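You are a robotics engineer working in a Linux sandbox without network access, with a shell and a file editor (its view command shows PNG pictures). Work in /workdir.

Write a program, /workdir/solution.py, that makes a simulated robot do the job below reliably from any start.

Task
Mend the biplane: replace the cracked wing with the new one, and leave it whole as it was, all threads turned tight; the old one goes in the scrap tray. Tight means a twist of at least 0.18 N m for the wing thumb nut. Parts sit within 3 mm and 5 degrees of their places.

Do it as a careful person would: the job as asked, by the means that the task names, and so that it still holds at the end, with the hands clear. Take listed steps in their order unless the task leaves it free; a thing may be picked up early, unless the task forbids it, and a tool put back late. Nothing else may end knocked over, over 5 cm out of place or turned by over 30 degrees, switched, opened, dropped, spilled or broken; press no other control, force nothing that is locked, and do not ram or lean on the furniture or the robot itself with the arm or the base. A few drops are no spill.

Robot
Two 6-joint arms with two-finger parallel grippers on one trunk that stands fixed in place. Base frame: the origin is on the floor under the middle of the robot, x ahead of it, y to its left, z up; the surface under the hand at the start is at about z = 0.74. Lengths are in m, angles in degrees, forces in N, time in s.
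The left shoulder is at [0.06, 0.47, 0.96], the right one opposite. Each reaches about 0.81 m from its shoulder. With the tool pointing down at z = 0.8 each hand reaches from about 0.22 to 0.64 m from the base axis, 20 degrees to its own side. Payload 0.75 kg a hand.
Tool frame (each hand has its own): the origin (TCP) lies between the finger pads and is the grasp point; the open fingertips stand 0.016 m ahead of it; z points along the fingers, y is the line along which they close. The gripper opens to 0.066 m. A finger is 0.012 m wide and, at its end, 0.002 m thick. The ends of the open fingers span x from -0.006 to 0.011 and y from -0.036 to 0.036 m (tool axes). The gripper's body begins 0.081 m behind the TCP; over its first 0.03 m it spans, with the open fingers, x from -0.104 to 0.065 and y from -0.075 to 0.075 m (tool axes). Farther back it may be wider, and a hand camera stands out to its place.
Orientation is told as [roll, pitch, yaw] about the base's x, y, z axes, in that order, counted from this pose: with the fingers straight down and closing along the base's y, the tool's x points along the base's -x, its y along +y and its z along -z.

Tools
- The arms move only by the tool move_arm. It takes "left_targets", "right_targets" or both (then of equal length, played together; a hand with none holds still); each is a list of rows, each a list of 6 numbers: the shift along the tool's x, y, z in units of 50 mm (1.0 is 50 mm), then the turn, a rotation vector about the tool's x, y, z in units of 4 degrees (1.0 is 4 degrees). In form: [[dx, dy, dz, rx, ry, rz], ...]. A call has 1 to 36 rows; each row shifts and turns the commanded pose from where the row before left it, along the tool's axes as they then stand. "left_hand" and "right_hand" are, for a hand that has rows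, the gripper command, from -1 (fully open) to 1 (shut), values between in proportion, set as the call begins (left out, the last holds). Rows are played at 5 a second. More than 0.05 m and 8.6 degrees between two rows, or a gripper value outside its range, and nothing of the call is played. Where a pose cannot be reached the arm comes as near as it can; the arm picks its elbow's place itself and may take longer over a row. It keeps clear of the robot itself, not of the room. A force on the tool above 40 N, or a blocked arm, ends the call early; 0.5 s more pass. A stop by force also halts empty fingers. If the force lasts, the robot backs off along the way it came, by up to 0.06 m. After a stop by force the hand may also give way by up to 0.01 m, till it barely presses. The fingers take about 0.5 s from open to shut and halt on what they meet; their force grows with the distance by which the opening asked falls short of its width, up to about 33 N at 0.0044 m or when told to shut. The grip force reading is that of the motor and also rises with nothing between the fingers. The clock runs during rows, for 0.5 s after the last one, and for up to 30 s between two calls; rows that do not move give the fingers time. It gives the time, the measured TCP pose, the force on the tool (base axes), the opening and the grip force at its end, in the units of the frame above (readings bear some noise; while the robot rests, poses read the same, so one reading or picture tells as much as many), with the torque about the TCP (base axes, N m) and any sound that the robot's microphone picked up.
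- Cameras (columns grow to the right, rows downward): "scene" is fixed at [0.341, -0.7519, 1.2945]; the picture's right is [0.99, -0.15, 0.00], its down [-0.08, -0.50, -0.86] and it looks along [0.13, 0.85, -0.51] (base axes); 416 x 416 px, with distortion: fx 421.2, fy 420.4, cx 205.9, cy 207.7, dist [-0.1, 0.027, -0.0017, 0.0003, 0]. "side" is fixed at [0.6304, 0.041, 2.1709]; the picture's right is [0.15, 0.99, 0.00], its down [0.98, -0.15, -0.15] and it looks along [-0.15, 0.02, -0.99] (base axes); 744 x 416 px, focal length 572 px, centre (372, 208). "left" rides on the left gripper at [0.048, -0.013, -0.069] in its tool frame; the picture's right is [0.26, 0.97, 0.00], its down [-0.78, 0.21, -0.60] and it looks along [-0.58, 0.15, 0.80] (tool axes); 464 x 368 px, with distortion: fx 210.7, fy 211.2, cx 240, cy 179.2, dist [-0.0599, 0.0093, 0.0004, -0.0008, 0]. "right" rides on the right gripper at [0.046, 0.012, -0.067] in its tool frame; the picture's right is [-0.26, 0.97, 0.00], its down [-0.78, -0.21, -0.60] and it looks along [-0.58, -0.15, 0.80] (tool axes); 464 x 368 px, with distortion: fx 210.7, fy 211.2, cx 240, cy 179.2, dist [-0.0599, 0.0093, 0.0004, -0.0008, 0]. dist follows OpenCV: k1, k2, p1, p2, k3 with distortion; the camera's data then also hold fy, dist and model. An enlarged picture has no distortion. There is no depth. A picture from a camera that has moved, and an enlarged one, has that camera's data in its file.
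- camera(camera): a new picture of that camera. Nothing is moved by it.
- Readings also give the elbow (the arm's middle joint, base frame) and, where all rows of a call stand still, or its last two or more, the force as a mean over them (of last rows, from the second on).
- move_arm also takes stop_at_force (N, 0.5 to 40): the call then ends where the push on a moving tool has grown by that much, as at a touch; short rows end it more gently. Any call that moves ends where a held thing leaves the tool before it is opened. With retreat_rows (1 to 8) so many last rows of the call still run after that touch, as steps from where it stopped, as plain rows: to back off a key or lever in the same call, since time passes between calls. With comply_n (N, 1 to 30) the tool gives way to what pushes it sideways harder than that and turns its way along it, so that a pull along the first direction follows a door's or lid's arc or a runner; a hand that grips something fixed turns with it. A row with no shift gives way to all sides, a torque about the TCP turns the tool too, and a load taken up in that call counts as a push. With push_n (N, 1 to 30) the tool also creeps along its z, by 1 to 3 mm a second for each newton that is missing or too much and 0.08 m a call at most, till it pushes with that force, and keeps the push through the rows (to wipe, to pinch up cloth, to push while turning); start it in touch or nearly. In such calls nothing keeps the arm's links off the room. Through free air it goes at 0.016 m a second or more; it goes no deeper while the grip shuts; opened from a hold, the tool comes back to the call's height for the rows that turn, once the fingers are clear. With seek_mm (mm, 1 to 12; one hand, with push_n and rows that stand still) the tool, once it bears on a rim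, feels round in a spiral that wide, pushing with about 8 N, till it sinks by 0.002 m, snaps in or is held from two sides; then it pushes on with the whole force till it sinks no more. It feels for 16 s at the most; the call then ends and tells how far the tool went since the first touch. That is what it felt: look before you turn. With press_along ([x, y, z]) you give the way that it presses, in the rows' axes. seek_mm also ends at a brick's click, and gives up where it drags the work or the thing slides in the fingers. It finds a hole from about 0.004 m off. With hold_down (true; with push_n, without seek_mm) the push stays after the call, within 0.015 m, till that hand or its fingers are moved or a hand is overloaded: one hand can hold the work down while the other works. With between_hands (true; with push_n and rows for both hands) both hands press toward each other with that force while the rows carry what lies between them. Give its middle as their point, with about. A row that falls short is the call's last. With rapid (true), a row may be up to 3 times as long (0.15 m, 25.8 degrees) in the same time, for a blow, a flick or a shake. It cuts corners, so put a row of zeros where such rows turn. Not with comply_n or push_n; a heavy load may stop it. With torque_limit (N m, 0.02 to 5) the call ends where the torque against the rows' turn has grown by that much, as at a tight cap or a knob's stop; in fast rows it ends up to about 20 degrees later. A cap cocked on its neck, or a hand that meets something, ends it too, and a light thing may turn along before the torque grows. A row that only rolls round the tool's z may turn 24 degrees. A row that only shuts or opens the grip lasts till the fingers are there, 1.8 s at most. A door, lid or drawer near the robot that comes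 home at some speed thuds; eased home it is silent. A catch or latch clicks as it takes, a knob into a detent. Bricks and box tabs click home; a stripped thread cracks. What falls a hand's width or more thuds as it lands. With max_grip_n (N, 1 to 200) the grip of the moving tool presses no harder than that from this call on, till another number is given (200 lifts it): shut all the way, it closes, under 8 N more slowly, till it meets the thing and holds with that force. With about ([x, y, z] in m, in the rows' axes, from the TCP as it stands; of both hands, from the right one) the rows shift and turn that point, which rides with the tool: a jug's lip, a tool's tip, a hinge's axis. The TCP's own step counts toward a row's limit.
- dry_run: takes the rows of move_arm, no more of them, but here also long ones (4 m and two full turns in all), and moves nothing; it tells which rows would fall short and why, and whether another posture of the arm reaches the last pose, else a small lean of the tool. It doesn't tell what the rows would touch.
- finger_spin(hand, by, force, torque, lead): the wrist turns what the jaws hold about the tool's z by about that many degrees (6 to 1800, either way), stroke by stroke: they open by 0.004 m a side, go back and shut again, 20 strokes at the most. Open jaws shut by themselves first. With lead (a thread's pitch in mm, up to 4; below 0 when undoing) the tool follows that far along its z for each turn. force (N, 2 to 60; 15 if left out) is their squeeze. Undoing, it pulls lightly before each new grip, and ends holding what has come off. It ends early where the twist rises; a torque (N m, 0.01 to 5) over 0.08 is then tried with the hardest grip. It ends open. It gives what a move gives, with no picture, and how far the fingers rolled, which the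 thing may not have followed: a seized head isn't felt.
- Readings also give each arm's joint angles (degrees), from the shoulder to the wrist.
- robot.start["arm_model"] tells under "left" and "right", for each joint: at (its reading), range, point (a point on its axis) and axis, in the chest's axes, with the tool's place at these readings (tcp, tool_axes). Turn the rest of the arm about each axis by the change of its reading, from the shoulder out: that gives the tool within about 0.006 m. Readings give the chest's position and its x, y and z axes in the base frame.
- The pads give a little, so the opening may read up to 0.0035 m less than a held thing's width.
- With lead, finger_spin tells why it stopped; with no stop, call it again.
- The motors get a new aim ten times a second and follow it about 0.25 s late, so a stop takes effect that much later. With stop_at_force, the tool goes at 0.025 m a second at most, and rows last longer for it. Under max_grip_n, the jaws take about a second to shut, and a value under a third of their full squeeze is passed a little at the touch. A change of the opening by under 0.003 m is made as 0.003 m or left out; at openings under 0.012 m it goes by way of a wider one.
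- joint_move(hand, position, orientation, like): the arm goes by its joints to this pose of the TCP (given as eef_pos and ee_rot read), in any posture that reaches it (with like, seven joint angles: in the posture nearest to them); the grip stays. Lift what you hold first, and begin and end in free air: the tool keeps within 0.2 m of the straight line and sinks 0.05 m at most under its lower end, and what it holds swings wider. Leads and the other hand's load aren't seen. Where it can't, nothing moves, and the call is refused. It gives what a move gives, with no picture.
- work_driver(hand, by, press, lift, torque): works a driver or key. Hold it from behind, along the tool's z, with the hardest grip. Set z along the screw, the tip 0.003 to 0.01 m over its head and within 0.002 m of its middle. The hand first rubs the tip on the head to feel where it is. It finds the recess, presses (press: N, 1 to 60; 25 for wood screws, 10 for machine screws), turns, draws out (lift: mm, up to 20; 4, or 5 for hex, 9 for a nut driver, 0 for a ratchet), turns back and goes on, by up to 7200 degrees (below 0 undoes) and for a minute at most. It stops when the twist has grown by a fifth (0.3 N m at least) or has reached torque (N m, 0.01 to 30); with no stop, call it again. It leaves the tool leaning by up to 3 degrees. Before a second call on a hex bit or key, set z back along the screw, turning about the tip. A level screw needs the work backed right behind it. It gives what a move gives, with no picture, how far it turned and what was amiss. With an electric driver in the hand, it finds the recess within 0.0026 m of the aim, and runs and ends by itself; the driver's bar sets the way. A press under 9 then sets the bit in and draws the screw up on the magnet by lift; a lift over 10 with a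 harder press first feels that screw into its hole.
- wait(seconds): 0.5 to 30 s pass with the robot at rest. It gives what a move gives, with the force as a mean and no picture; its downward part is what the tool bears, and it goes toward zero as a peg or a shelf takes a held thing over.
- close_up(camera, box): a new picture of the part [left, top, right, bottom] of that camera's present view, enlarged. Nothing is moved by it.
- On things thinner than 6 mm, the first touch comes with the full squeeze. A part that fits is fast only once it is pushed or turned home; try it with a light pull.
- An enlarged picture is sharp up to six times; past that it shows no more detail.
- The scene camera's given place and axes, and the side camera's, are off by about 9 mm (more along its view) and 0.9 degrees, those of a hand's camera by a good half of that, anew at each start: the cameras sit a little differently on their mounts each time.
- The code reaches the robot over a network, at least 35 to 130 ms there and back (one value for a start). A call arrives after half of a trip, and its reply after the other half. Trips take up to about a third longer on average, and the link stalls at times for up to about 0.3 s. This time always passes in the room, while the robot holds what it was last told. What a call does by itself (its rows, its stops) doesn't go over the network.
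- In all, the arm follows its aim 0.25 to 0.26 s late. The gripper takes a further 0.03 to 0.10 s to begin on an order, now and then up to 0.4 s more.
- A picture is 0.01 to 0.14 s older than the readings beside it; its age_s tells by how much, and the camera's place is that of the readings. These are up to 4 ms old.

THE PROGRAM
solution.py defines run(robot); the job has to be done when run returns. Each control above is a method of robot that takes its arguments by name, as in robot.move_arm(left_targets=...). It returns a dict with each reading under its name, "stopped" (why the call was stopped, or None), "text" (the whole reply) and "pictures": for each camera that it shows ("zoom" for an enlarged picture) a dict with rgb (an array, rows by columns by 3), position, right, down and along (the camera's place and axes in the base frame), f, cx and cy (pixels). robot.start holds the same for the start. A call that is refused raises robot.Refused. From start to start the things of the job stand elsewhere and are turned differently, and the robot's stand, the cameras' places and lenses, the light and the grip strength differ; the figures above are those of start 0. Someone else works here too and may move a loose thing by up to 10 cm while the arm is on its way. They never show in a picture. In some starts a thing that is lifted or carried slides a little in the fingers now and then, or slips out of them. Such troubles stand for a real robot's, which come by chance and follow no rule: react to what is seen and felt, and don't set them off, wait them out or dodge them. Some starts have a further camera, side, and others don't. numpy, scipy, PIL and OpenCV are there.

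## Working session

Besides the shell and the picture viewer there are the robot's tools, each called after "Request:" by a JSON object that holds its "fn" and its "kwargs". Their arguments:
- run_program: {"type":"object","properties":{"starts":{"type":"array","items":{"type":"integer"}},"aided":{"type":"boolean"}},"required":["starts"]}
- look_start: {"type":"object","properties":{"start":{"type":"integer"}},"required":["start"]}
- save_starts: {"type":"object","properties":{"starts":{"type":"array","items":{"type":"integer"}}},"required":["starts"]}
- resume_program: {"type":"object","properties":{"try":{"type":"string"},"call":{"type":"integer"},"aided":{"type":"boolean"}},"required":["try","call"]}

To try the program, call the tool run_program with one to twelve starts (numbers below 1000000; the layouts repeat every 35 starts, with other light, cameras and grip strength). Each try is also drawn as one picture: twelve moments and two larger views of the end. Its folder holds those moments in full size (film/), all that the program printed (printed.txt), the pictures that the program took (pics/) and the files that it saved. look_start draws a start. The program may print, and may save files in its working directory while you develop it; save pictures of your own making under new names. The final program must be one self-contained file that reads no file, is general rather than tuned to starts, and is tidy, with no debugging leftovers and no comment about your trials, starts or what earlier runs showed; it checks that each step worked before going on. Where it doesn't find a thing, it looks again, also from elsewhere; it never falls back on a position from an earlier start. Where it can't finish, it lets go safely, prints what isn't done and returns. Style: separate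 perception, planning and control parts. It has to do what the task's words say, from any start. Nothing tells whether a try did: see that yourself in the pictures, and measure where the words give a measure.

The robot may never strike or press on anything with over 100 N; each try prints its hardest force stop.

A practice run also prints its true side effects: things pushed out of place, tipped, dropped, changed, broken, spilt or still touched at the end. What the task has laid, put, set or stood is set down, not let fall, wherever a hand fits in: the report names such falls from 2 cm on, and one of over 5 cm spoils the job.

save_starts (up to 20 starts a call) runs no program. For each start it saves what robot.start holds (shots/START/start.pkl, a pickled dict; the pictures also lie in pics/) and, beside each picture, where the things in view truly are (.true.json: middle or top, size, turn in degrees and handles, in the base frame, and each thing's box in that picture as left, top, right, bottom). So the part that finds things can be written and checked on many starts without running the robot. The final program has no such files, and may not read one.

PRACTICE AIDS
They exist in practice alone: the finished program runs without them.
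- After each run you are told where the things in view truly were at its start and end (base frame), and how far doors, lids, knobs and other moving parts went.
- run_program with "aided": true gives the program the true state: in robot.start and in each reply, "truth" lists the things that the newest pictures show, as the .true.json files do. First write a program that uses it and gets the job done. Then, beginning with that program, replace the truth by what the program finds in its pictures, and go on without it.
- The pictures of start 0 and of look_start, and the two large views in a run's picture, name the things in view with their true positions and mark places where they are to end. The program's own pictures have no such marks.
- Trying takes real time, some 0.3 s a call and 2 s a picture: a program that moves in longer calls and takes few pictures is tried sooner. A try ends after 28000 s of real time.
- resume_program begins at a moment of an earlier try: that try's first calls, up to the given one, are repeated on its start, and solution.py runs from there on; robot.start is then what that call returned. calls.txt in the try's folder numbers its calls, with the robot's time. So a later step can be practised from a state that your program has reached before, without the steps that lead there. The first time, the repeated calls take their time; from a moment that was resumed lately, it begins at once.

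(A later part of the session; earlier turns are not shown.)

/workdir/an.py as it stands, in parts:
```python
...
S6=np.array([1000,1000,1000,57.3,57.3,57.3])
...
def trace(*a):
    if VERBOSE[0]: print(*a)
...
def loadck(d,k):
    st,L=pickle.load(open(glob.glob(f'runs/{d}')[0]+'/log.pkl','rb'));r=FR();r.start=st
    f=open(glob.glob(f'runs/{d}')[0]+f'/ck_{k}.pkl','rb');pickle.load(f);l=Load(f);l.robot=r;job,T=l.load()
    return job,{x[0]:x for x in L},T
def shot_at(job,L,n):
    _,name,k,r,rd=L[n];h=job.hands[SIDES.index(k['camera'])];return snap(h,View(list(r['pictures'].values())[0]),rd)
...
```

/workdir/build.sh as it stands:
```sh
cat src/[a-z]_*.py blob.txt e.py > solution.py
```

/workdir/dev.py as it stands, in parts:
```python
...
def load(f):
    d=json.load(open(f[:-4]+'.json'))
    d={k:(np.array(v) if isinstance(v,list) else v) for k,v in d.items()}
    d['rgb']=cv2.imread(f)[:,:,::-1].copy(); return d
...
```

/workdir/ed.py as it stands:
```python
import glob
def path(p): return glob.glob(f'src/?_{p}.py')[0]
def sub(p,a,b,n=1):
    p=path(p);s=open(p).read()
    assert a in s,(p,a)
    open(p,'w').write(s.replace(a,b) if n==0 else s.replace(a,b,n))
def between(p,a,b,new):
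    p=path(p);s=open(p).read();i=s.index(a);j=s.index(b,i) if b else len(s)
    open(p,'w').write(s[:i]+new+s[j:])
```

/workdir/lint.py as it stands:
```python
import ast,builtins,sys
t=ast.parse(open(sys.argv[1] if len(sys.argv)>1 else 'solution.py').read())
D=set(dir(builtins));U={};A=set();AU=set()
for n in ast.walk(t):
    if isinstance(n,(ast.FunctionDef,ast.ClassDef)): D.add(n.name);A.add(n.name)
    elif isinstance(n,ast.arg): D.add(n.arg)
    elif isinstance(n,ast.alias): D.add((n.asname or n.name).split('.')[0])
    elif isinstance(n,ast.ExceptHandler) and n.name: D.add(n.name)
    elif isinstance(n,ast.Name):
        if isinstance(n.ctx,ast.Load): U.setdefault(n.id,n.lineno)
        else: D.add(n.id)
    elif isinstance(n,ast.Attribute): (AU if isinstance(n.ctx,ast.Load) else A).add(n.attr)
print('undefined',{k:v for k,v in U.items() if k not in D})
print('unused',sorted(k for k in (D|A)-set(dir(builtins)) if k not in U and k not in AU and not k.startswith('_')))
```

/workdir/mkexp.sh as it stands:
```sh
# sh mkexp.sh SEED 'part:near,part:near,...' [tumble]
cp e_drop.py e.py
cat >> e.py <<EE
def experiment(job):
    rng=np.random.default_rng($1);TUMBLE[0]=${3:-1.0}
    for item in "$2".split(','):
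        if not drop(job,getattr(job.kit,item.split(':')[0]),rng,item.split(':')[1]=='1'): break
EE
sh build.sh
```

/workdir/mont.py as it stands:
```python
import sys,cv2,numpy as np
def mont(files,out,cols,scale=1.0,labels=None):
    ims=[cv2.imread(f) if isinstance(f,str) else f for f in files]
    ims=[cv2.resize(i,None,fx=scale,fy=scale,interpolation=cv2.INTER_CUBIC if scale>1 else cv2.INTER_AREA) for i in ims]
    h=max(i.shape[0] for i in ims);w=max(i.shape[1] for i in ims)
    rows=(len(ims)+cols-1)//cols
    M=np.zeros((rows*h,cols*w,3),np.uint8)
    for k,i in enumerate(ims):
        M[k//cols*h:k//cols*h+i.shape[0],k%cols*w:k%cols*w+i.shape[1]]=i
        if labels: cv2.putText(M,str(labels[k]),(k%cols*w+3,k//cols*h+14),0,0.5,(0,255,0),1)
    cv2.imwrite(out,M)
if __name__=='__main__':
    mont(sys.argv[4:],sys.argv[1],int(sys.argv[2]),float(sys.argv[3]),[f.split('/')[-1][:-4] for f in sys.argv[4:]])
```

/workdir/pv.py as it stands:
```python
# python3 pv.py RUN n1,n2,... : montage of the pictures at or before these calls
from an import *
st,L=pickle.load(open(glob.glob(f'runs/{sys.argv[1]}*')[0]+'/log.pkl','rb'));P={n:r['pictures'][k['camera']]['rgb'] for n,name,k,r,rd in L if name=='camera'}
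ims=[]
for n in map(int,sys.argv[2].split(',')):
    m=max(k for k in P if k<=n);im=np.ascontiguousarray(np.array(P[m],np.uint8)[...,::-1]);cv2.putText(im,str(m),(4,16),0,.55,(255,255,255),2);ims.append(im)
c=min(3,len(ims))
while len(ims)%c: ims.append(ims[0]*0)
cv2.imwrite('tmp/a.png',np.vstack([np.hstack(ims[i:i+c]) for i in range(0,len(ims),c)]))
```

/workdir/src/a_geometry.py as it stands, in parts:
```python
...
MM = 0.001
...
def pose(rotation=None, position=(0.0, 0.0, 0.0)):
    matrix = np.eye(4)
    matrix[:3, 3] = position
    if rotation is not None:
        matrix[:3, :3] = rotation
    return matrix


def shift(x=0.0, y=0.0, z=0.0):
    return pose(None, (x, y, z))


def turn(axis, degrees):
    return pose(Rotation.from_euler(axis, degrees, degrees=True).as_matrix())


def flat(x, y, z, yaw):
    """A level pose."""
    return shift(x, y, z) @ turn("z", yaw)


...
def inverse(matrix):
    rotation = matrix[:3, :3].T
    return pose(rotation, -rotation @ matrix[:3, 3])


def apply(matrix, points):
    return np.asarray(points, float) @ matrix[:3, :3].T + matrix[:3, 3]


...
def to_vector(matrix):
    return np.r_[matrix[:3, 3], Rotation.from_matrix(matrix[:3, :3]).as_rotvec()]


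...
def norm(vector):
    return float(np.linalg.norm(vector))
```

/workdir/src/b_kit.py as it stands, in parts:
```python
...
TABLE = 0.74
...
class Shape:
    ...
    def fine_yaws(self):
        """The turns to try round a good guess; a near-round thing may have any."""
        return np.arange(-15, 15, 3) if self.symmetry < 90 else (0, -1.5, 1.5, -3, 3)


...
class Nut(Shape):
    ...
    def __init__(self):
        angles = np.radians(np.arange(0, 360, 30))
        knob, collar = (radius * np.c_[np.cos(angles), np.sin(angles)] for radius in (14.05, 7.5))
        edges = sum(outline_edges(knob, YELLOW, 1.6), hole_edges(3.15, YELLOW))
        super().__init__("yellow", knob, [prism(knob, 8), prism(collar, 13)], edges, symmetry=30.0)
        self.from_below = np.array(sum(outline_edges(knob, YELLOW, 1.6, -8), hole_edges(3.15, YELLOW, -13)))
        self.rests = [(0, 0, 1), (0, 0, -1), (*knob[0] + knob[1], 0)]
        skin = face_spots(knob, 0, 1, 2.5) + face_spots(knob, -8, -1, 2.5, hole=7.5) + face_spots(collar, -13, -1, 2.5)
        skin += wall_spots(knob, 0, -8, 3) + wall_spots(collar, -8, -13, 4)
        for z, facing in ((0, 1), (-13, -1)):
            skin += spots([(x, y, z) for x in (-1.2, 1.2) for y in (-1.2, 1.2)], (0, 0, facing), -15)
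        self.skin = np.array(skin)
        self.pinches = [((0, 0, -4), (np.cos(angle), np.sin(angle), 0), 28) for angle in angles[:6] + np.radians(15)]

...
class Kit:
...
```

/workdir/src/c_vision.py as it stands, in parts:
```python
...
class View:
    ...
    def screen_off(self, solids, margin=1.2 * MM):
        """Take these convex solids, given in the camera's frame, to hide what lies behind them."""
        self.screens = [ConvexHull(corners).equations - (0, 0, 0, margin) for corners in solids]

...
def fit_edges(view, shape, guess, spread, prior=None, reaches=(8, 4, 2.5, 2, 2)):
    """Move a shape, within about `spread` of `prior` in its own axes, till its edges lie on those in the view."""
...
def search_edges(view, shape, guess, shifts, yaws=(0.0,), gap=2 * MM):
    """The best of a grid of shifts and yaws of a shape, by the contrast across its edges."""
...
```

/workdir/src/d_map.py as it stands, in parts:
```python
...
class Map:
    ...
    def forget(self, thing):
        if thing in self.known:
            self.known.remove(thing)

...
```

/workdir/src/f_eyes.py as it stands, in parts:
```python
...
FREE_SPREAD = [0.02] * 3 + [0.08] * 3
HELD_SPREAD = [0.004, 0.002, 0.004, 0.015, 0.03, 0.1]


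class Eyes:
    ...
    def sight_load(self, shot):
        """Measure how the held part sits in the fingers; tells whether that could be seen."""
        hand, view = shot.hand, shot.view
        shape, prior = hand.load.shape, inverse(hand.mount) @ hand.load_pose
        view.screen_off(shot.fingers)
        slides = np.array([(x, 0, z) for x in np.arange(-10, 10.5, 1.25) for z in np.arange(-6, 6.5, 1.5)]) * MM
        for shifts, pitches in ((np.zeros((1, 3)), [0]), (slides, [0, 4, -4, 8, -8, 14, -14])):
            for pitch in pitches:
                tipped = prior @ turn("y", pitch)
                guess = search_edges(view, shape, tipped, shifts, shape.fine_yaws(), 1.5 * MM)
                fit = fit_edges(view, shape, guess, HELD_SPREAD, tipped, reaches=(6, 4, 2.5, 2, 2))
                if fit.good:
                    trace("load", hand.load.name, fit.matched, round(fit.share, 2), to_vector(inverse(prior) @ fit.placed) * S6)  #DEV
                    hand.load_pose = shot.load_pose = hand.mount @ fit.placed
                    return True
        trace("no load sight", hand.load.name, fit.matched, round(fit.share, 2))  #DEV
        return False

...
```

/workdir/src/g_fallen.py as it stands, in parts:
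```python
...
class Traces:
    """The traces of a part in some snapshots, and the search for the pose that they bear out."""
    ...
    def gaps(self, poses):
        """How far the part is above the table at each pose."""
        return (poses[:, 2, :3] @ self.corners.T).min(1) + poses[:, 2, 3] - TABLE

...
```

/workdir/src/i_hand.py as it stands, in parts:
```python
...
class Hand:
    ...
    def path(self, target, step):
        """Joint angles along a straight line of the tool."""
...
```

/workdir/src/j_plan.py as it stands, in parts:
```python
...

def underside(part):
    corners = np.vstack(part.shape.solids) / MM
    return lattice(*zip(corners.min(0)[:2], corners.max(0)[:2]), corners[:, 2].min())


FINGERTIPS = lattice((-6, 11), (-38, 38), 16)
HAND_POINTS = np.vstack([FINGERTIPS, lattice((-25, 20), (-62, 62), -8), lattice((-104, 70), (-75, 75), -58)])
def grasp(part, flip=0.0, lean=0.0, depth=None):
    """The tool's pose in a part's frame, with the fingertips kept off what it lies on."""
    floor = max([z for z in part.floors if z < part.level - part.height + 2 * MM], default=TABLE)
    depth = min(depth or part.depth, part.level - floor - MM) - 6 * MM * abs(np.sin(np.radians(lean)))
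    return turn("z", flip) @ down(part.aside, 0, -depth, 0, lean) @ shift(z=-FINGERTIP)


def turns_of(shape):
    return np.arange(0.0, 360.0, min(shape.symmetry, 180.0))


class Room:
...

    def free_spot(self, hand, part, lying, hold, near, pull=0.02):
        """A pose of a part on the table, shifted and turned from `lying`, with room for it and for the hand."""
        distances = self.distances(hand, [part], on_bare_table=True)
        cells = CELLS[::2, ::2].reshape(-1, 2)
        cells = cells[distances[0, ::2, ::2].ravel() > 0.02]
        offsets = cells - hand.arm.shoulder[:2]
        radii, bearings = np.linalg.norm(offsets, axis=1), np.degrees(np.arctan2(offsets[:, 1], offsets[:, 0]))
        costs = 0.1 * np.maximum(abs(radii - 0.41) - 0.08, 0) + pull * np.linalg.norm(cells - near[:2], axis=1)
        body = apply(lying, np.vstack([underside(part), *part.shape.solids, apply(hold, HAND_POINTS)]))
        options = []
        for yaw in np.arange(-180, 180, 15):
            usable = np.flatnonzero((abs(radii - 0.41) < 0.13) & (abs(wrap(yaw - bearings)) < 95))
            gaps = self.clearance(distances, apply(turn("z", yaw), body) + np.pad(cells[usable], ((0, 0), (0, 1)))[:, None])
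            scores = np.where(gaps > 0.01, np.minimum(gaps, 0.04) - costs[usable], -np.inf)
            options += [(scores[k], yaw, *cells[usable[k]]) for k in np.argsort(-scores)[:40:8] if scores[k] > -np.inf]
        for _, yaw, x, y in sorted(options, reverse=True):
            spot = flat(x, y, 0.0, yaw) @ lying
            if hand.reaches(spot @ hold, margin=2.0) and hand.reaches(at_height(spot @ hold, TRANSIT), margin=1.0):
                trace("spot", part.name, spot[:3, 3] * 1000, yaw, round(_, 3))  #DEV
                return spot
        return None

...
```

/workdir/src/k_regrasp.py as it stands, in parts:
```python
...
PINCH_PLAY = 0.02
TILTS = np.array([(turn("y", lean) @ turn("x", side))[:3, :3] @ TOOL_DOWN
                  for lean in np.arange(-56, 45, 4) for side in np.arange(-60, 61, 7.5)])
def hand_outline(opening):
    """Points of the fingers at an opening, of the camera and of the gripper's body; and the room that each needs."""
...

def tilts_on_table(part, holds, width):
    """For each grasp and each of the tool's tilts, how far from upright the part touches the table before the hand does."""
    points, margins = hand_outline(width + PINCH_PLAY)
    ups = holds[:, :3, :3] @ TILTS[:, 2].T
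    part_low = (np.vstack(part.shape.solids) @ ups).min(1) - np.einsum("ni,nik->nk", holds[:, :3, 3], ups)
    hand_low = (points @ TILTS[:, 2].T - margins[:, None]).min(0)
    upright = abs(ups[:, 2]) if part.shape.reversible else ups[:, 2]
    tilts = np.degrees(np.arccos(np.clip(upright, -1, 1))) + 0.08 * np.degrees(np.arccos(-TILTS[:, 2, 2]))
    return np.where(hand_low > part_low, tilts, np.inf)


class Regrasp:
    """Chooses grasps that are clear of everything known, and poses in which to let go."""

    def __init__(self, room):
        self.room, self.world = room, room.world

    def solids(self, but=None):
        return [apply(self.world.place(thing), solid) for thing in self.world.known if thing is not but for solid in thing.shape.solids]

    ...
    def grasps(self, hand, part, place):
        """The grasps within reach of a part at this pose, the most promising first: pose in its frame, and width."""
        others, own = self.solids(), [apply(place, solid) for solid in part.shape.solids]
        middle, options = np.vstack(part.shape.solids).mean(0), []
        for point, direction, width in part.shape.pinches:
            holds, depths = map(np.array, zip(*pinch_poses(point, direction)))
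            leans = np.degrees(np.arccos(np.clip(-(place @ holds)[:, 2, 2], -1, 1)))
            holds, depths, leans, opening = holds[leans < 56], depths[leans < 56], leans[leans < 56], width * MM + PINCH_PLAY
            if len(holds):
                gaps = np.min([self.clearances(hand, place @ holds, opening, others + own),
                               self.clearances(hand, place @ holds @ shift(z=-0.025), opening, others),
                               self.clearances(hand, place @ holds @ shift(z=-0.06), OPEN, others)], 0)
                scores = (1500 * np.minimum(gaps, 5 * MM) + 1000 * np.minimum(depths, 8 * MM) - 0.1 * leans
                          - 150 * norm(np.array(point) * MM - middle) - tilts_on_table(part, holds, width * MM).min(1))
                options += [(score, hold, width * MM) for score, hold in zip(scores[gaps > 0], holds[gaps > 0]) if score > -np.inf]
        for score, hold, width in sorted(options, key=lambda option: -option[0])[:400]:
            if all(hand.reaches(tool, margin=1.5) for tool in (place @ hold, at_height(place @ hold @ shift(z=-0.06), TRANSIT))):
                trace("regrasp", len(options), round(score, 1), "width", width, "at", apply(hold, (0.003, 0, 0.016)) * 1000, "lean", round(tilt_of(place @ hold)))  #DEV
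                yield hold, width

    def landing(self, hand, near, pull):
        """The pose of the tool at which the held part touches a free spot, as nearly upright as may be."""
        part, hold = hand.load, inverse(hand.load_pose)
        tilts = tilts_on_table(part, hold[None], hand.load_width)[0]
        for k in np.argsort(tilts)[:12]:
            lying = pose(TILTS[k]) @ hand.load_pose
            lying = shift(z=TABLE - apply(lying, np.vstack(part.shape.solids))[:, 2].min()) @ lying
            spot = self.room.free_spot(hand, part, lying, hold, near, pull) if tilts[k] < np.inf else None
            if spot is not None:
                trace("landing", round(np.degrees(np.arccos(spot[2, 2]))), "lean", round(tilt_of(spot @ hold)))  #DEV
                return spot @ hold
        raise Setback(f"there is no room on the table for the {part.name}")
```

```bash
cd /workdir && awk '$1>=220 && $1<=242' runs/040*/out.txt | grep -v update | cut -c1-160; awk '$1>=264 && $1<=275' runs/040*/out.txt | grep -v update | cut -c1-160;awk '$1>=338 && $1<=348' runs/040*/out.txt | grep -v update | cut -c1-160; python3 pv.py 040_start78 224,231,235,240,243,253,256,335,351
```

```text
220 faces [0.38 0.49]
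220 refine thumb nut [0.98 1.1  1.03 1.   0.94] [-2.74 -1.02 -3.03 -3.16 -2.16] [0.6, 0.65, 0.76, 0.77, 0.74]
220 GUESS thumb nut centre [405. 544. 746.] yaw -162 tilt 180 match 0.61 truth [[0.414, 0.54, 0.746], -179.0, 180]
221 move left [369.8  545.26 930.  ] [ 0.14  0.12 -0.81 -0.24  0.13  0.14] [3.5, -0.1, 1.9]
222 move left [369.8  545.26 907.  ] [-0.79 -0.97  2.09  0.14 -0.38 -0.26] [1.9, -0.1, -2.2]
224 move left [365.74 543.05 812.  ] [ 1.31  0.05  2.01  0.17 -0.22  0.02] [0.1, 1.2, -1.1]
226 move left [367.25 544.71 787.  ] [ 0.7   0.46  1.68 -0.01 -0.15  0.17] [-1.5, 0.0, -2.2]
228 servo 2 0 [ 0.71  0.4  -0.69] [ 0.08 -0.21  0.17]
230 move left [366.66 544.26 807.78] [-0.16  1.07 -1.02 -0.1   0.05  0.09] [-1.6, -0.4, -2.2]
231 no load sight upper wing 37 0.09
231 spot upper wing [516. 576. 788.] 105 0.031
232 move left [366.82 543.18 930.  ] [ 0.56  2.   -0.88 -0.13  0.26 -0.09] [-0.7, 0.2, -0.8]
233 move left [508.92 602.35 930.  ] [ 0.26  0.41 -0.23  0.06 -0.19 -0.08] [-3.4, -0.6, -2.4]
234 move left [508.92 602.35 807.78] [ 1.03  0.43 -0.58 -0.02 -0.1   0.01] [-3.5, -0.5, -0.7]
235 no load sight upper wing 38 0.08
236 move left [508.92 602.35 786.78] [-0.84  0.75 -3.56 -0.02  0.31  0.11] [-6.2, -2.7, 3.5]
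238 move left [509.86 601.6  830.44] [ 1.81  1.12  0.05  0.01 -0.1  -0.12] [-4.7, -1.8, -1.3]
240 no sight upper wing 10 0.06
240 SETBACK the upper wing is not where it was last seen [516.78 575.23 788.  ]
241 move left [508.26 600.28 930.  ] [ 1.11  0.34  0.12 -0.   -0.11  0.03] [-7.1, -1.2, -1.9]
242 move left [530.24 684.41 930.  ] [-0.74 -0.4  -0.66 -0.05  0.18 -0.05] [-7.1, -3.3, -3.3]
264 gripped 0.0049 [-0.08  0.73  1.34  0.17 -0.67 -0.16]
265 move left [434.79 494.69 800.06] [-0.5   0.36  1.3   0.16  0.04 -0.18] [0.3, -0.1, -0.4]
266 move left [435.28 494.33 930.  ] [-1.56  0.9  -3.09  0.09  0.93  0.1 ] [0.5, -0.4, 0.2]
266 spot upper wing [507.05 629.42 814.48] 60 0.04
266 landing 64 lean 74
267 move left [468. 568. 930.] [-1.52  0.27 -0.44  0.65  0.24  0.32] [-3.8, 1.2, -1.1]
268 move left [468.   568.   858.04] [-1.16  0.25 -0.43  0.12  0.3   0.06] [-1.7, 0.2, -1.2]
269 move left [468.   568.   830.04] [-0.8  -0.11 -0.37  0.17  0.39 -0.04] [-1.7, 0.4, -1.1]
269 landed [-0.8  -0.11  2.63  0.17  0.39 -0.04] [-1.7, 0.4, -1.1]
271 move left [495.9  528.55 844.84] [-1.74  0.25 -2.19  0.31  0.41 -0.24] [-6.2, 1.9, 1.0]
272 move left [497.64 528.3  930.  ] [-1.38  1.12  1.55 -0.02 -0.03 -0.28] [14.1, -2.8, -2.4]
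274 move left [509.74 736.84 930.  ] [-0.03 -0.64 -1.97 -0.28  0.28 -0.31] [9.8, 5.6, 1.0]
275 no sight cracked wing 78 0.44
338 gripped 0.0053 [-0.41 -0.05 -0.29  0.1  -0.08  0.25]
339 move left [458.23 752.88 799.69] [ 0.59 -0.22  3.07  0.19 -0.37  0.16] [4.6, 3.5, -3.3]
340 move left [457.64 753.1  930.  ] [-0.34 -1.06  3.39  0.19 -0.24 -0.09] [12.5, 9.3, 0.3]
340 spot upper wing [550.44 726.94 798.58] 75 0.039
340 landing 11 lean 54
341 move left [484. 712. 930.] [-1.57  0.38  3.65  0.7  -0.01  0.  ] [7.4, -0.3, -1.5]
342 move left [484.   712.   803.33] [ 1.02 -0.71  1.62  0.12 -0.29 -0.22] [-4.9, 0.2, -0.2]
343 move left [484.   712.   775.33] [ 1.68 -0.43  0.68  0.18 -0.35 -0.16] [-1.9, -0.9, -0.1]
343 landed [ 1.68 -0.43  3.68  0.18 -0.35 -0.16] [-1.9, -0.9, -0.1]
345 TEXT heard: thud, thud
345 move left [485.89 672.86 804.7 ] [ 0.95 -0.96  0.79 -0.02 -0.09 -0.  ] [2.5, 0.4, -1.5]
346 move left [484.93 673.83 930.  ] [-1.13  0.9   2.34  0.13 -0.27  0.35] [4.2, 0.0, -1.8]
348 move left [517.63 824.03 930.  ] [ 0.84 -1.32 -3.2  -0.08  0.09 -0.12] [9.4, 6.7, 2.1]
```

View /workdir/tmp/a.png

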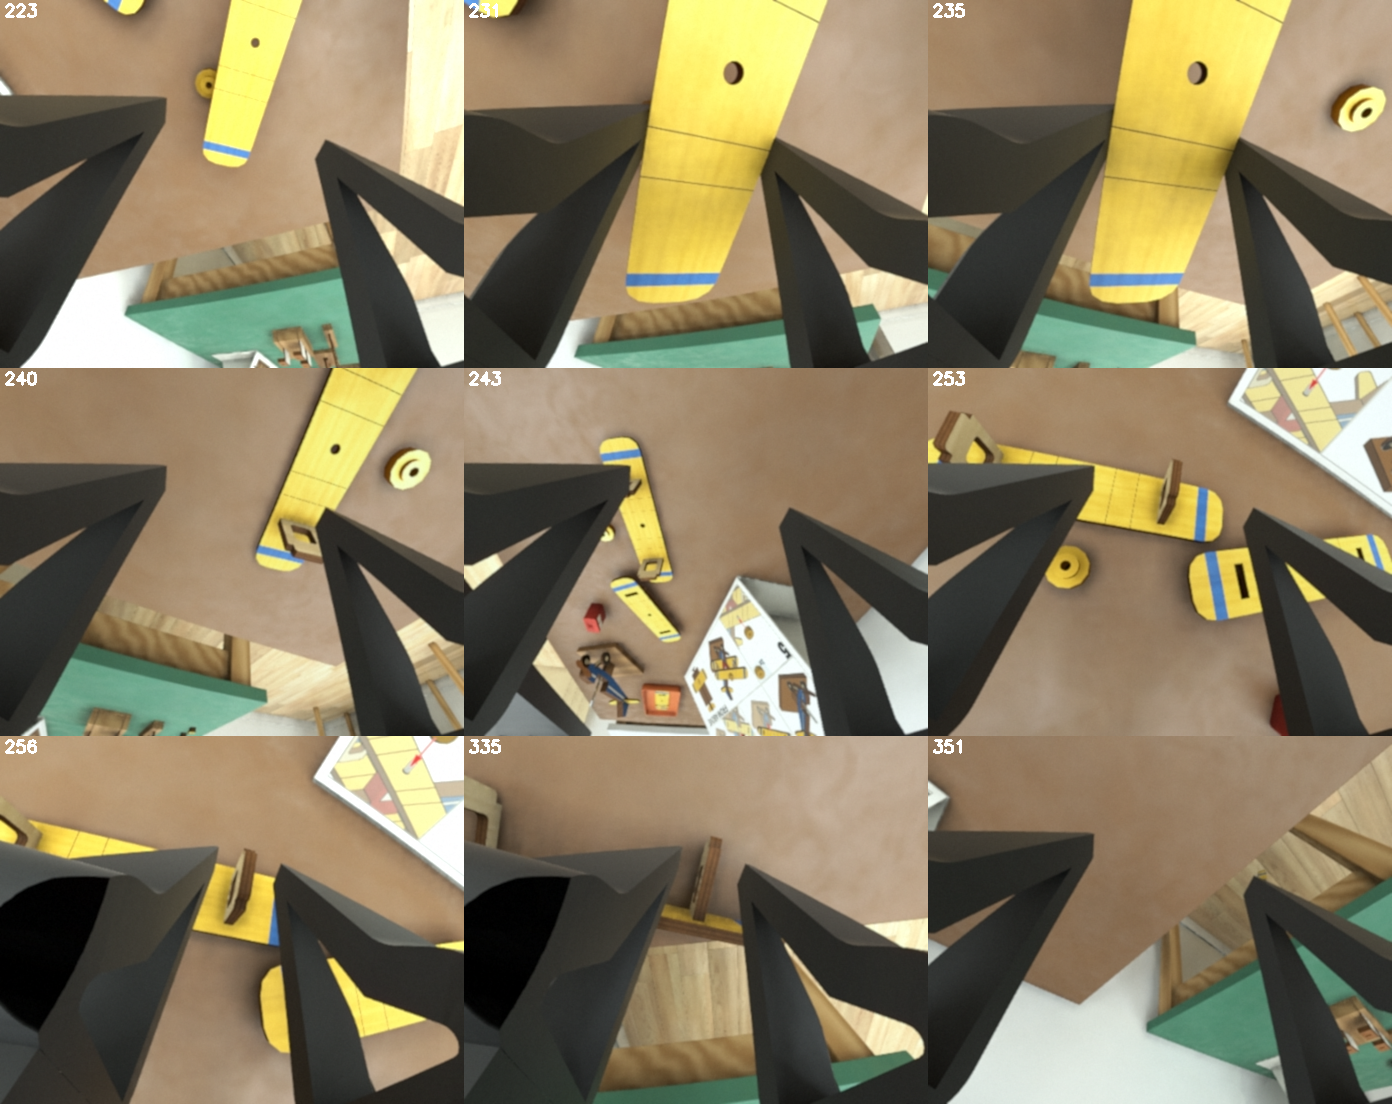

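```bash
cd /workdir && awk '$1>=192 && $1<=232' runs/040*/out.txt | grep -E "update|sight|load" | cut -c1-160; cat > tmp/q.py <<'E'
import sys; sys.path.insert(0,'.')
from an import *
st,L=pickle.load(open(glob.glob('runs/040*')[0]+'/log.pkl','rb'))
for n,name,k,r,rd in L:
    if 222<=n<=241:
        t=[(t['centre'],t['yaw'],t['tilt']) for t in r.get('truth') or [] if t['name']=='upper wing']
        print(n,name,rd['left_eef_pos'],rd['left_width'],t)
E
python3 tmp/q.py
```

```text
196 update thumb nut 66 0.89 [-0.18 -0.02  0.18  0.1  -0.83  1.56] 0.1
198 update thumb nut 66 0.89 [  0.1    0.14  -0.36   0.33  -0.96 -17.37] 0.8
205 load thumb nut 63 0.83 [ 0.34  0.07  0.04  0.05 -0.08 -0.42]
213 update new wing 261 0.8 [-6.25  5.14  7.31 -1.9   1.45 -1.03] 59.7
213 update new wing 261 0.8 [-6.28  5.16  7.19 -1.9   1.44 -1.03] 38.3
213 update biplane 159 0.78 [-3.45 -3.06 -6.67 -0.34  1.55 -0.07] 18.7
213 update scrap tray 116 0.92 [12.49  3.27 -1.61  0.12  0.25  0.39] 21.9
213 update upper wing 152 0.71 [-4.89 -6.76 -5.81  0.22 -0.82  8.68] 534.7
213 update upper wing 152 0.71 [-4.9  -6.72 -5.8   0.24 -0.83  8.68] 21.3
213 update cabin 96 0.69 [ 4.4   9.82 -7.51 -0.6   0.53 -0.42] 18.5
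213 no sight cracked wing 57 0.21
216 update new wing 120 0.88 [ 0.19 -3.28  3.69  0.73  0.57  0.59] 11.2
216 update upper wing 241 0.96 [-1.61 -0.83 -0.28  1.7  -0.45 -0.23] 15.5
216 update cabin 62 0.76 [-1.84 -0.52 -3.01  0.96  0.19 -0.53] 14.3
219 update new wing 159 0.84 [ 2.8   1.51  5.03 -0.55 -0.29 -0.11] 13.8
219 update upper wing 233 0.96 [-0.67 -1.32 -2.66 -4.16  0.39 -0.18] 106.0
219 update upper wing 233 0.96 [-0.66 -1.32 -2.67 -4.16  0.39 -0.18] 99.5
219 update cabin 118 0.95 [ 2.26 -1.87 -4.98  0.27 -0.82  0.71] 33.2
219 update cabin 118 0.95 [ 2.26 -1.87 -4.98  0.27 -0.82  0.71] 26.2
223 update upper wing 134 0.83 [ 3.54 -1.21  2.08 -0.21 -0.09 -0.04] 5.3
225 update upper wing 186 0.95 [-1.88 -0.02 -1.93 -0.35 -0.56  0.19] 20.6
231 no load sight upper wing 37 0.09
222 move_arm [0.3799, 0.5449, 0.9073] 0.0657 [([0.361, 0.519, 0.764], -126.0, 0)]
223 camera [0.3799, 0.5449, 0.9073] 0.0657 [([0.361, 0.519, 0.764], -126.0, 0)]
224 move_arm [0.3754, 0.5422, 0.8129] 0.0657 [([0.361, 0.519, 0.764], -126.0, 0)]
225 camera [0.3754, 0.5422, 0.8129] 0.0657 [([0.361, 0.519, 0.764], -126.0, 0)]
226 move_arm [0.3772, 0.5434, 0.7862] 0.0657 [([0.361, 0.519, 0.764], -126.0, 0)]
227 move_arm [0.3762, 0.5432, 0.7882] 0.0657 [([0.361, 0.519, 0.764], -126.0, 0)]
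228 move_arm [0.3773, 0.5433, 0.7886] 0.0657 [([0.361, 0.519, 0.764], -126.0, 0)]
229 move_arm [0.3773, 0.5434, 0.7887] 0.0441 [([0.361, 0.519, 0.764], -126.0, 0)]
230 move_arm [0.3774, 0.5422, 0.81] 0.0441 [([0.367, 0.519, 0.779], -127.0, 16)]
231 camera [0.3774, 0.5422, 0.81] 0.0441 [([0.367, 0.519, 0.779], -127.0, 16)]
232 move_arm [0.3761, 0.5397, 0.9334] 0.0441 [([0.366, 0.517, 0.902], -126.0, 16)]
233 move_arm [0.5182, 0.5993, 0.932] 0.0441 [([0.528, 0.576, 0.901], -75.0, 16)]
234 move_arm [0.518, 0.5996, 0.8095] 0.0441 [([0.527, 0.577, 0.779], -75.0, 16)]
235 camera [0.518, 0.5996, 0.8095] 0.0441 [([0.527, 0.577, 0.779], -75.0, 16)]
236 move_arm [0.5199, 0.5993, 0.7914] 0.0437 [([0.532, 0.572, 0.766], -76.0, 14)]
237 move_arm [0.52, 0.5993, 0.7915] 0.0597 [([0.528, 0.571, 0.766], -77.0, 26)]
238 move_arm [0.5181, 0.5981, 0.8317] 0.0597 [([0.469, 0.557, 0.764], -77.0, 180)]
239 move_arm [0.5183, 0.5979, 0.8318] 0.0657 [([0.469, 0.557, 0.764], -77.0, 180)]
240 camera [0.5183, 0.5979, 0.8318] 0.0657 [([0.469, 0.557, 0.764], -77.0, 180)]
241 move_arm [0.5167, 0.5973, 0.9317] 0.0657 [([0.469, 0.557, 0.764], -77.0, 180)]
```

```bash
cd /workdir && cat > tq.py <<'E'
# python3 tq.py RUN from to name : true poses along the calls
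from an import *
st,L=pickle.load(open(glob.glob(f'runs/{sys.argv[1]}*')[0]+'/log.pkl','rb'));side=sys.argv[5] if len(sys.argv)>5 else 'left'
for n,name,k,r,rd in L:
    if int(sys.argv[2])<=n<=int(sys.argv[3]):
        t=[(t['centre'],t['yaw'],t['tilt'],t['foot_top_z']) for t in r.get('truth') or [] if sys.argv[4] in t['name'] and 'centre' in t]
        print(n,name[:6],np.round(rd[side+'_eef_pos'],3),np.round(rd[side+'_ee_rot']),rd[side+'_width'],*t)
E
python3 tq.py 040 263 272 upper; python3 tq.py 040 314 322 upper;  python3 tq.py 040 337 346 upper
```

```text
263 move_a [0.465 0.496 0.785] [   2.   51. -169.] 0.0255 ([0.469, 0.557, 0.764], -77.0, 180, [0.74, 0.788])
264 move_a [0.465 0.496 0.784] [   2.   50. -169.] 0.0049 ([0.473, 0.559, 0.764], -80.0, 180, [0.74, 0.788])
265 move_a [0.443 0.492 0.802] [   2.   50. -169.] 0.0049 ([0.451, 0.555, 0.782], -80.0, 179, [0.757, 0.807])
266 move_a [0.443 0.489 0.94 ] [   3.   51. -168.] 0.0049 ([0.449, 0.556, 0.916], -80.0, 180, [0.891, 0.941])
267 move_a [0.474 0.563 0.931] [ 56. -56.  63.] 0.0049 ([0.516, 0.609, 0.91], -154.0, 62, [0.827, 0.993])
268 move_a [0.475 0.562 0.859] [ 56. -56.  63.] 0.0049 ([0.516, 0.61, 0.839], -154.0, 61, [0.756, 0.921])
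269 move_a [0.474 0.563 0.831] [ 56. -56.  64.] 0.0049 ([0.516, 0.61, 0.811], -154.0, 61, [0.728, 0.893])
270 move_a [0.474 0.563 0.831] [ 56. -56.  64.] 0.0262 ([0.488, 0.632, 0.764], -165.0, 180, [0.74, 0.788])
271 move_a [0.502 0.523 0.848] [ 55. -56.  64.] 0.0262 ([0.488, 0.632, 0.764], -165.0, 180, [0.74, 0.788])
272 move_a [0.503 0.522 0.93 ] [ 55. -56.  64.] 0.0262 ([0.488, 0.632, 0.764], -165.0, 180, [0.74, 0.788])
314 move_a [0.553 0.738 0.783] [  3.  50. -63.] 0.0053 ([0.493, 0.718, 0.764], -155.0, 180, [0.74, 0.789])
315 move_a [0.561 0.715 0.797] [  3.  49. -64.] 0.0049 ([0.502, 0.697, 0.774], -156.0, 179, [0.747, 0.8])
316 move_a [0.562 0.715 0.928] [  3.  49. -64.] 0.0049 ([0.502, 0.696, 0.904], -155.0, 179, [0.877, 0.93])
317 move_a [0.486 0.724 0.925] [ 57. -56.  17.] 0.0049 ([0.549, 0.732, 0.902], -18.0, 62, [0.82, 0.985])
318 move_a [0.483 0.723 0.852] [ 58. -56.  17.] 0.0049 ([0.548, 0.731, 0.831], -18.0, 62, [0.748, 0.914])
319 move_a [0.482 0.723 0.823] [ 57. -56.  17.] 0.0049 ([0.547, 0.73, 0.802], -19.0, 63, [0.719, 0.885])
320 move_a [0.483 0.723 0.823] [ 57. -56.  17.] 0.0262 ([0.527, 0.734, 0.759], -19.0, 79, [0.732, 0.786])
321 move_a [0.473 0.675 0.836] [ 57. -56.  17.] 0.0262 ([0.527, 0.734, 0.759], -19.0, 79, [0.732, 0.786])
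322 move_a [0.475 0.675 0.928] [ 58. -56.  16.] 0.0262 ([0.527, 0.734, 0.759], -19.0, 79, [0.732, 0.786])
337 move_a [0.466 0.746 0.776] [-1. 16. 71.] 0.0258 ([0.527, 0.734, 0.759], -19.0, 79, [0.732, 0.786])
338 move_a [0.466 0.746 0.776] [-1. 16. 71.] 0.0053 ([0.53, 0.733, 0.759], -19.0, 79, [0.732, 0.787])
339 move_a [0.468 0.755 0.801] [-1. 17. 71.] 0.0053 ([0.532, 0.742, 0.784], -19.0, 79, [0.757, 0.812])
340 move_a [0.467 0.754 0.932] [-1. 17. 71.] 0.0053 ([0.53, 0.741, 0.914], -19.0, 80, [0.887, 0.942])
341 move_a [0.496 0.708 0.93 ] [ 12. -51.  77.] 0.0053 ([0.559, 0.727, 0.927], -2.0, 13, [0.883, 0.971])
342 move_a [0.494 0.709 0.803] [ 12. -51.  77.] 0.0053 ([0.557, 0.729, 0.802], -2.0, 12, [0.758, 0.846])
343 move_a [0.494 0.709 0.776] [ 12. -51.  77.] 0.0053 ([0.557, 0.729, 0.775], -2.0, 12, [0.731, 0.819])
344 move_a [0.494 0.709 0.776] [ 12. -51.  77.] 0.0262 ([0.557, 0.841, 0.591], -1.0, 118, [0.498, 0.684])
345 move_a [0.496 0.669 0.805] [ 12. -51.  77.] 0.0262 ([0.512, 1.408, 0.024], -120.0, 180, [0.0, 0.048])
346 move_a [0.496 0.669 0.931] [ 12. -51.  76.] 0.0262 ([0.512, 1.408, 0.024], -120.0, 180, [0.0, 0.048])
```

```bash
cd /workdir && cat > tmp/e3.py <<'E'
import sys; sys.path.insert(0,'.')
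from ed import *
between('plan','def underside(part):','FINGERTIPS = ','')
sub('plan','''        body = apply(lying, np.vstack([underside(part), *part.shape.solids, apply(hold, HAND_POINTS)]))
''','''        footprint = apply(lying, np.vstack([part.shape.skin[::5, :3], *part.shape.solids])) * (1, 1, 0) + (0, 0, TABLE)
        body = np.vstack([footprint, apply(lying @ hold, HAND_POINTS)])
''')
sub('plan','''    def free_spot(self, hand, part, lying, hold, near, pull=0.02):
        """A pose of a part on the table, shifted and turned from `lying`, with room for it and for the hand."""''','''    def free_spot(self, hand, part, lying, hold, near, pull=0.02, ample=0.04):
        """A pose of a part on the table, shifted and turned from `lying`, with room for it and for the hand."""''')
sub('plan','np.minimum(gaps, 0.04) - costs','np.minimum(gaps, ample) - costs')
between('regrasp','def tilts_on_table','class Regrasp','''def falls(shape, ups):
    """How far a shape's middle sinks when it is let go on the table with these of its directions pointing up."""
    corners = np.vstack(shape.solids)
    middle = np.average([solid.mean(0) for solid in shape.solids], 0, [ConvexHull(solid).volume for solid in shape.solids])
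    rests = np.vstack([apply(turn("z", yaw), shape.rests) for yaw in turns_of(shape)] + [(0, 0, -1)])
    rests /= np.linalg.norm(rests, axis=1)[:, None]
    nearest = ((middle - corners) @ rests.T).max(0)[np.argmax(ups @ rests.T, -1)]
    return np.maximum((ups @ (middle - corners).T).max(-1) - nearest, 0.0)


def landing_costs(part, holds, width):
    """For each grasp and each of the tool's tilts, how far from upright and from rest the part touches the table.

    It is endless where the hand would touch first.
    """
    points, margins = hand_outline(width + PINCH_PLAY)
    ups = TILTS[:, 2] @ holds[:, :3, :3].swapaxes(1, 2)
    part_low = (ups @ np.vstack(part.shape.solids).T).min(-1) - np.einsum("ni,nki->nk", holds[:, :3, 3], ups)
    hand_low = (points @ TILTS[:, 2].T - margins[:, None]).min(0)
    upright = abs(ups[..., 2]) if part.shape.reversible else ups[..., 2]
    tilts = np.degrees(np.arccos(np.clip(upright, -1, 1))) + 0.08 * np.degrees(np.arccos(-TILTS[:, 2, 2]))
    return np.where(hand_low > part_low, tilts + 5 * falls(part.shape, ups) / MM, np.inf)


''')
sub('regrasp','tilts_on_table(part, holds, width * MM)','landing_costs(part, holds, width * MM)')
sub('regrasp','''        tilts = tilts_on_table(part, hold[None], hand.load_width)[0]
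        for k in np.argsort(tilts)[:12]:''','''        costs = landing_costs(part, hold[None], hand.load_width)[0]
        for k in np.argsort(costs)[:12]:''')
sub('regrasp','near, pull) if tilts[k] < np.inf','near, pull, ample=0.08) if costs[k] < np.inf')
sub('regrasp','''trace("landing", round(np.degrees(np.arccos(spot[2, 2]))),''','''trace("landing", round(np.degrees(np.arccos(spot[2, 2]))), "up", spot[2, :3], "cost", round(costs[k]),''')
between('eyes','''        slides = np.array''','''                guess = search_edges(view, shape, tipped''','''        slides = np.array([(x, 0, z) for x in np.arange(-10, 10.5, 1.25) for z in np.arange(-12, 6.5, 1.5)]) * MM
        tips = [turn("y", pitch) for pitch in (0, 4, -4, 8, -8, 14, -14)] + [turn("x", roll) for roll in (8, -8, 16, -16)]
        for shifts, count in ((np.zeros((1, 3)), 1), (slides, len(tips))):
            for tip in tips[:count]:
                tipped = prior @ tip
''')
E
python3 tmp/e3.py && python3 lint.py && cat > tmp/r1.py <<'E'
import sys,time; sys.path.insert(0,'.')
from an import *
job,L,Tr=loadck('040*','g220')
for a,b in zip(job.kit.things,Kit().things): a.shape=b.shape
h=job.worker;k=job.kit
# load sight
h.load=k.upper_wing;h.load_pose=inverse(grasp(k.upper_wing));job.world.forget(k.upper_wing)
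s=shot_at(job,L,231);t=time.time();print(job.eyes.sight_load(s),time.time()-t);h.load=None
R=Regrasp(job.room)
for part in (k.upper_wing,k.cabin,k.nut,k.new_wing):
    job.world.forget(part);T=Traces(part,job.world)
    for r in T.rests[1:]:
        for yaw in (0,70):
            p=flat(.40,.5,.8,yaw)@pose(r);p=shift(z=-T.gaps(p[None])[0])@p
            print('--',part.name,r[2].round(2),yaw);t=time.time()
            for hold,w in islice(R.grasps(h,part,p),1):
                h.load,h.load_pose,h.load_width=part,inverse(hold),w
                R.landing(h,p[:3,3],.02);h.load=None;print('   t',round(time.time()-t,1))
E
python3 tmp/r1.py
```

```text
undefined {}
unused ['persistent_id', 'persistent_load', 'run', 'sys', 'time', 'truth']
no load sight upper wing 52 0.15
False 1.0011584758758545
-- upper wing [ 0.  0. -1.] 0
regrasp 1023 -81.6 width 0.006 at [-62.      2.872 -33.858] lean 50
spot upper wing [583.29  612.391 763.745] -45 0.077
landing 78 up [0.    0.978 0.208] cost 83 lean 52
   t 3.5
-- upper wing [ 0.  0. -1.] 70
regrasp 1056 -81.6 width 0.006 at [-62.      2.872 -33.858] lean 50
spot upper wing [583.29  612.391 763.745] -45 0.077
landing 78 up [0.    0.978 0.208] cost 83 lean 52
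   t 3.4
-- upper wing [0.   0.98 0.22] 0
regrasp 1066 -24.4 width 0.006 at [-62.      2.072 -43.   ] lean 17
spot upper wing [469.284 587.908 789.446] -75 0.078
landing 12 up [0.    0.208 0.978] cost 24 lean 48
   t 3.7
-- upper wing [0.   0.98 0.22] 70
regrasp 1115 -24.4 width 0.006 at [-62.      2.072 -43.   ] lean 17
spot upper wing [469.284 587.908 789.446] -75 0.078
landing 12 up [0.    0.208 0.978] cost 24 lean 48
   t 3.7
-- cabin [ 0.  0. -1.] 0
regrasp 1204 -82.7 width 0.024 at [  0.     -6.128 -12.858] lean 50
spot cabin [402.584 551.426 762.65 ] 105 0.078
landing 90 up [0. 1. 0.] cost 93 lean 40
   t 2.4
-- cabin [ 0.  0. -1.] 70
regrasp 1280 -82.7 width 0.045 at [  6.128   0.    -12.858] lean 50
spot cabin [402.584 551.426 752.1  ] 105 0.078
landing 90 up [-1.  0.  0.] cost 93 lean 40
   t 2.1
-- cabin [1. 0. 0.] 0
regrasp 65 -4.6 width 0.045 at [ -3.277   0.    -11.294] lean 35
spot cabin [390.1   560.163 776.206] -75 0.079
landing 1 up [-0.017  0.     1.   ] cost 7 lean 56
   t 1.8
-- cabin [1. 0. 0.] 70
regrasp 501 -1.5 width 0.045 at [ -0.128   0.    -23.142] lean 40
spot cabin [406.734 565.798 776.4  ] -75 0.078
landing 2 up [0.035 0.    0.999] cost 8 lean 48
   t 1.8
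-- cabin [0. 1. 0.] 0
regrasp 689 3.2 width 0.024 at [  0.     -6.553 -13.589] lean 35
spot cabin [389.242 571.366 776.39 ] -75 0.078
landing 1 up [ 0.    -0.017  1.   ] cost 7 lean 56
   t 1.7
-- cabin [0. 1. 0.] 70
regrasp 693 3.2 width 0.024 at [  0.     -6.553 -13.589] lean 35
spot cabin [389.242 571.366 776.39 ] -75 0.078
landing 1 up [ 0.    -0.017  1.   ] cost 7 lean 56
   t 1.7
-- thumb nut [ 0.  0. -1.] 0
regrasp 112 -108.6 width 0.028 at [ 0.164 -0.612 -2.641] lean 25
spot thumb nut [399.259 555.836 752.978] -75 0.079
landing 107 up [-0.248  0.924 -0.292] cost 115 lean 48
   t 1.8
-- thumb nut [ 0.  0. -1.] 70
regrasp 115 -108.6 width 0.028 at [-0.448  0.448 -2.641] lean 25
spot thumb nut [399.259 555.836 752.978] -75 0.079
landing 107 up [ 0.676 -0.676 -0.292] cost 115 lean 48
   t 1.9
-- thumb nut [0.97 0.26 0.  ] 0
regrasp 104 -2.3 width 0.028 at [-1.11  -0.297 -4.964] lean 40
spot thumb nut [390.306 559.396 753.245] -75 0.079
landing 2 up [0.034 0.009 0.999] cost 7 lean 48
   t 1.2
-- thumb nut [0.97 0.26 0.  ] 70
regrasp 102 -12.5 width 0.028 at [-1.187 -0.318 -4.86 ] lean 35
spot thumb nut [390.396 559.06  753.786] -75 0.079
landing 7 up [0.118 0.032 0.993] cost 15 lean 48
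   t 1.2
-- new wing [0. 1. 0.] 0
regrasp 720 -37.3 width 0.006 at [19.303  5.03  -3.   ] lean 5
spot new wing [394.175 655.497 757.103] 15 0.077
landing 135 up [-0.008  0.709 -0.705] cost 49 lean 45
   t 2.2
-- new wing [0. 1. 0.] 70
regrasp 816 -37.3 width 0.006 at [20.697  5.03  -3.   ] lean 5
spot new wing [408.563 659.623 761.336] 15 0.077
landing 45 up [0.008 0.709 0.705] cost 49 lean 45
   t 2.1
```

```bash
cd /workdir && cat > tmp/r2.py <<'E'
import sys,time; sys.path.insert(0,'.')
from an import *
job,L,Tr=loadck('040*','g220')
for a,b in zip(job.kit.things,Kit().things): a.shape=b.shape
h=job.worker;k=job.kit
h.load=k.upper_wing;h.load_pose=inverse(grasp(k.upper_wing));job.world.forget(k.upper_wing)
s=shot_at(job,L,231);v=s.view;v.screen_off(s.fingers);prior=inverse(h.mount)@h.load_pose;sh=k.upper_wing.shape
slides = np.array([(x, y, z) for x in np.arange(-15, 15.5, 1.5) for y in (-3,-1.5,0,1.5,3) for z in np.arange(-21, 6.5, 1.5)]) * MM
res=[]
for roll in (-24,-16,-8,0,8,16,24):
  for pitch in (-8,0,8):
    g=search_edges(v,sh,prior@turn('x',roll)@turn('y',pitch),slides,sh.fine_yaws(),1.5*MM);f=fit_edges(v,sh,g,FREE_SPREAD,reaches=(6,4,2.5,2,2))
    res.append((f.matched,round(f.share,2),roll,pitch,to_vector(inverse(prior)@f.placed)*S6))
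for r in sorted(res,key=lambda r:-r[0])[:5]: print(r)
E
python3 tmp/r2.py
```

```text
(183, np.float64(0.95), -24, -8, array([  0.378,   0.144,  -8.516, -10.565, -11.836,  -1.159]))
(183, np.float64(0.95), -16, -8, array([  0.383,   0.142,  -8.524, -10.527, -11.84 ,  -1.156]))
(183, np.float64(0.95), -16, 8, array([  0.38 ,   0.143,  -8.511, -10.544, -11.831,  -1.158]))
(183, np.float64(0.95), -8, -8, array([  0.387,   0.14 ,  -8.534, -10.489, -11.844,  -1.153]))
(183, np.float64(0.95), -8, 8, array([  0.383,   0.141,  -8.519, -10.503, -11.835,  -1.159]))
```

```bash
cd /workdir && cat > tmp/e4.py <<'E'
import sys; sys.path.insert(0,'.')
from ed import *
between('eyes','''        slides = np.array''','''        trace("no load sight"''','''        slides = np.array([(x, 0, z) for x in np.arange(-10, 10.5, 1.25) for z in np.arange(-12, 6.5, 1.5)]) * MM
        trials = [(np.zeros((1, 3)), 0, 0, HELD_SPREAD)] + [(slides, pitch, 0, HELD_SPREAD) for pitch in (0, 4, -4, 8, -8, 14, -14)]
        trials += [(slides, pitch, roll, SLID_SPREAD) for pitch in (0, 12, -12) for roll in (10, -10)]
        for shifts, pitch, roll, spread in trials:
            tipped = prior @ turn("x", roll) @ turn("y", pitch)
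            guess = search_edges(view, shape, tipped, shifts, shape.fine_yaws(), 1.5 * MM)
            fit = fit_edges(view, shape, guess, spread, tipped, reaches=(6, 4, 2.5, 2, 2))
            if fit.good:
                trace("load", hand.load.name, fit.matched, round(fit.share, 2), to_vector(inverse(prior) @ fit.placed) * S6)  #DEV
                hand.load_pose = shot.load_pose = hand.mount @ fit.placed
                return True
''')
sub('eyes','''HELD_SPREAD = [0.004, 0.002, 0.004, 0.015, 0.03, 0.1]
''','''HELD_SPREAD = [0.004, 0.002, 0.004, 0.015, 0.03, 0.1]
SLID_SPREAD = [0.01, 0.003, 0.01, 0.1, 0.1, 0.1]
''')
sub('kit','''self.pinches = [((0, 0, -4), (np.cos(angle), np.sin(angle), 0), 28) for angle in angles[:6] + np.radians(15)]''','''self.pinches = [((0, 0, z), (np.cos(angle), np.sin(angle), 0), 28) for angle in angles[:6] + np.radians(15) for z in (-4, -6)]''')
E
python3 tmp/e4.py && python3 lint.py && sed -i 's/for part in (k.upper_wing,k.cabin,k.nut,k.new_wing)/for part in (k.nut,)/' tmp/r1.py && python3 tmp/r1.py && sh mkexp.sh 2 nut:0,cabin:0,new_wing:0,upper_wing:0
```

```text
undefined {}
unused ['persistent_id', 'persistent_load', 'run', 'sys', 'time', 'truth']
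load upper wing 183 0.95 [  0.393   0.137  -8.548 -10.441 -11.852  -1.149]
True 0.9018232822418213
-- thumb nut [ 0.  0. -1.] 0
regrasp 377 -90.5 width 0.028 at [ 0.275 -1.025 -4.939] lean 45
spot thumb nut [400.718 550.392 753.569] 105 0.079
landing 91 up [-0.259  0.966 -0.017] cost 95 lean 44
   t 2.9
-- thumb nut [ 0.  0. -1.] 70
regrasp 392 -90.5 width 0.028 at [ 0.275 -1.025 -4.939] lean 45
spot thumb nut [400.718 550.392 753.569] 105 0.079
landing 91 up [-0.259  0.966 -0.017] cost 95 lean 44
   t 3.2
-- thumb nut [0.97 0.26 0.  ] 0
regrasp 208 -2.3 width 0.028 at [-1.11  -0.297 -4.964] lean 40
spot thumb nut [390.306 559.396 753.245] -75 0.079
landing 2 up [0.034 0.009 0.999] cost 7 lean 48
   t 1.8
-- thumb nut [0.97 0.26 0.  ] 70
regrasp 194 -18.3 width 0.028 at [-3.165 -0.848 -8.294] lean 35
spot thumb nut [398.993 564.83  754.432] 105 0.078
landing 15 up [0.25  0.067 0.966] cost 26 lean 40
   t 1.8
```

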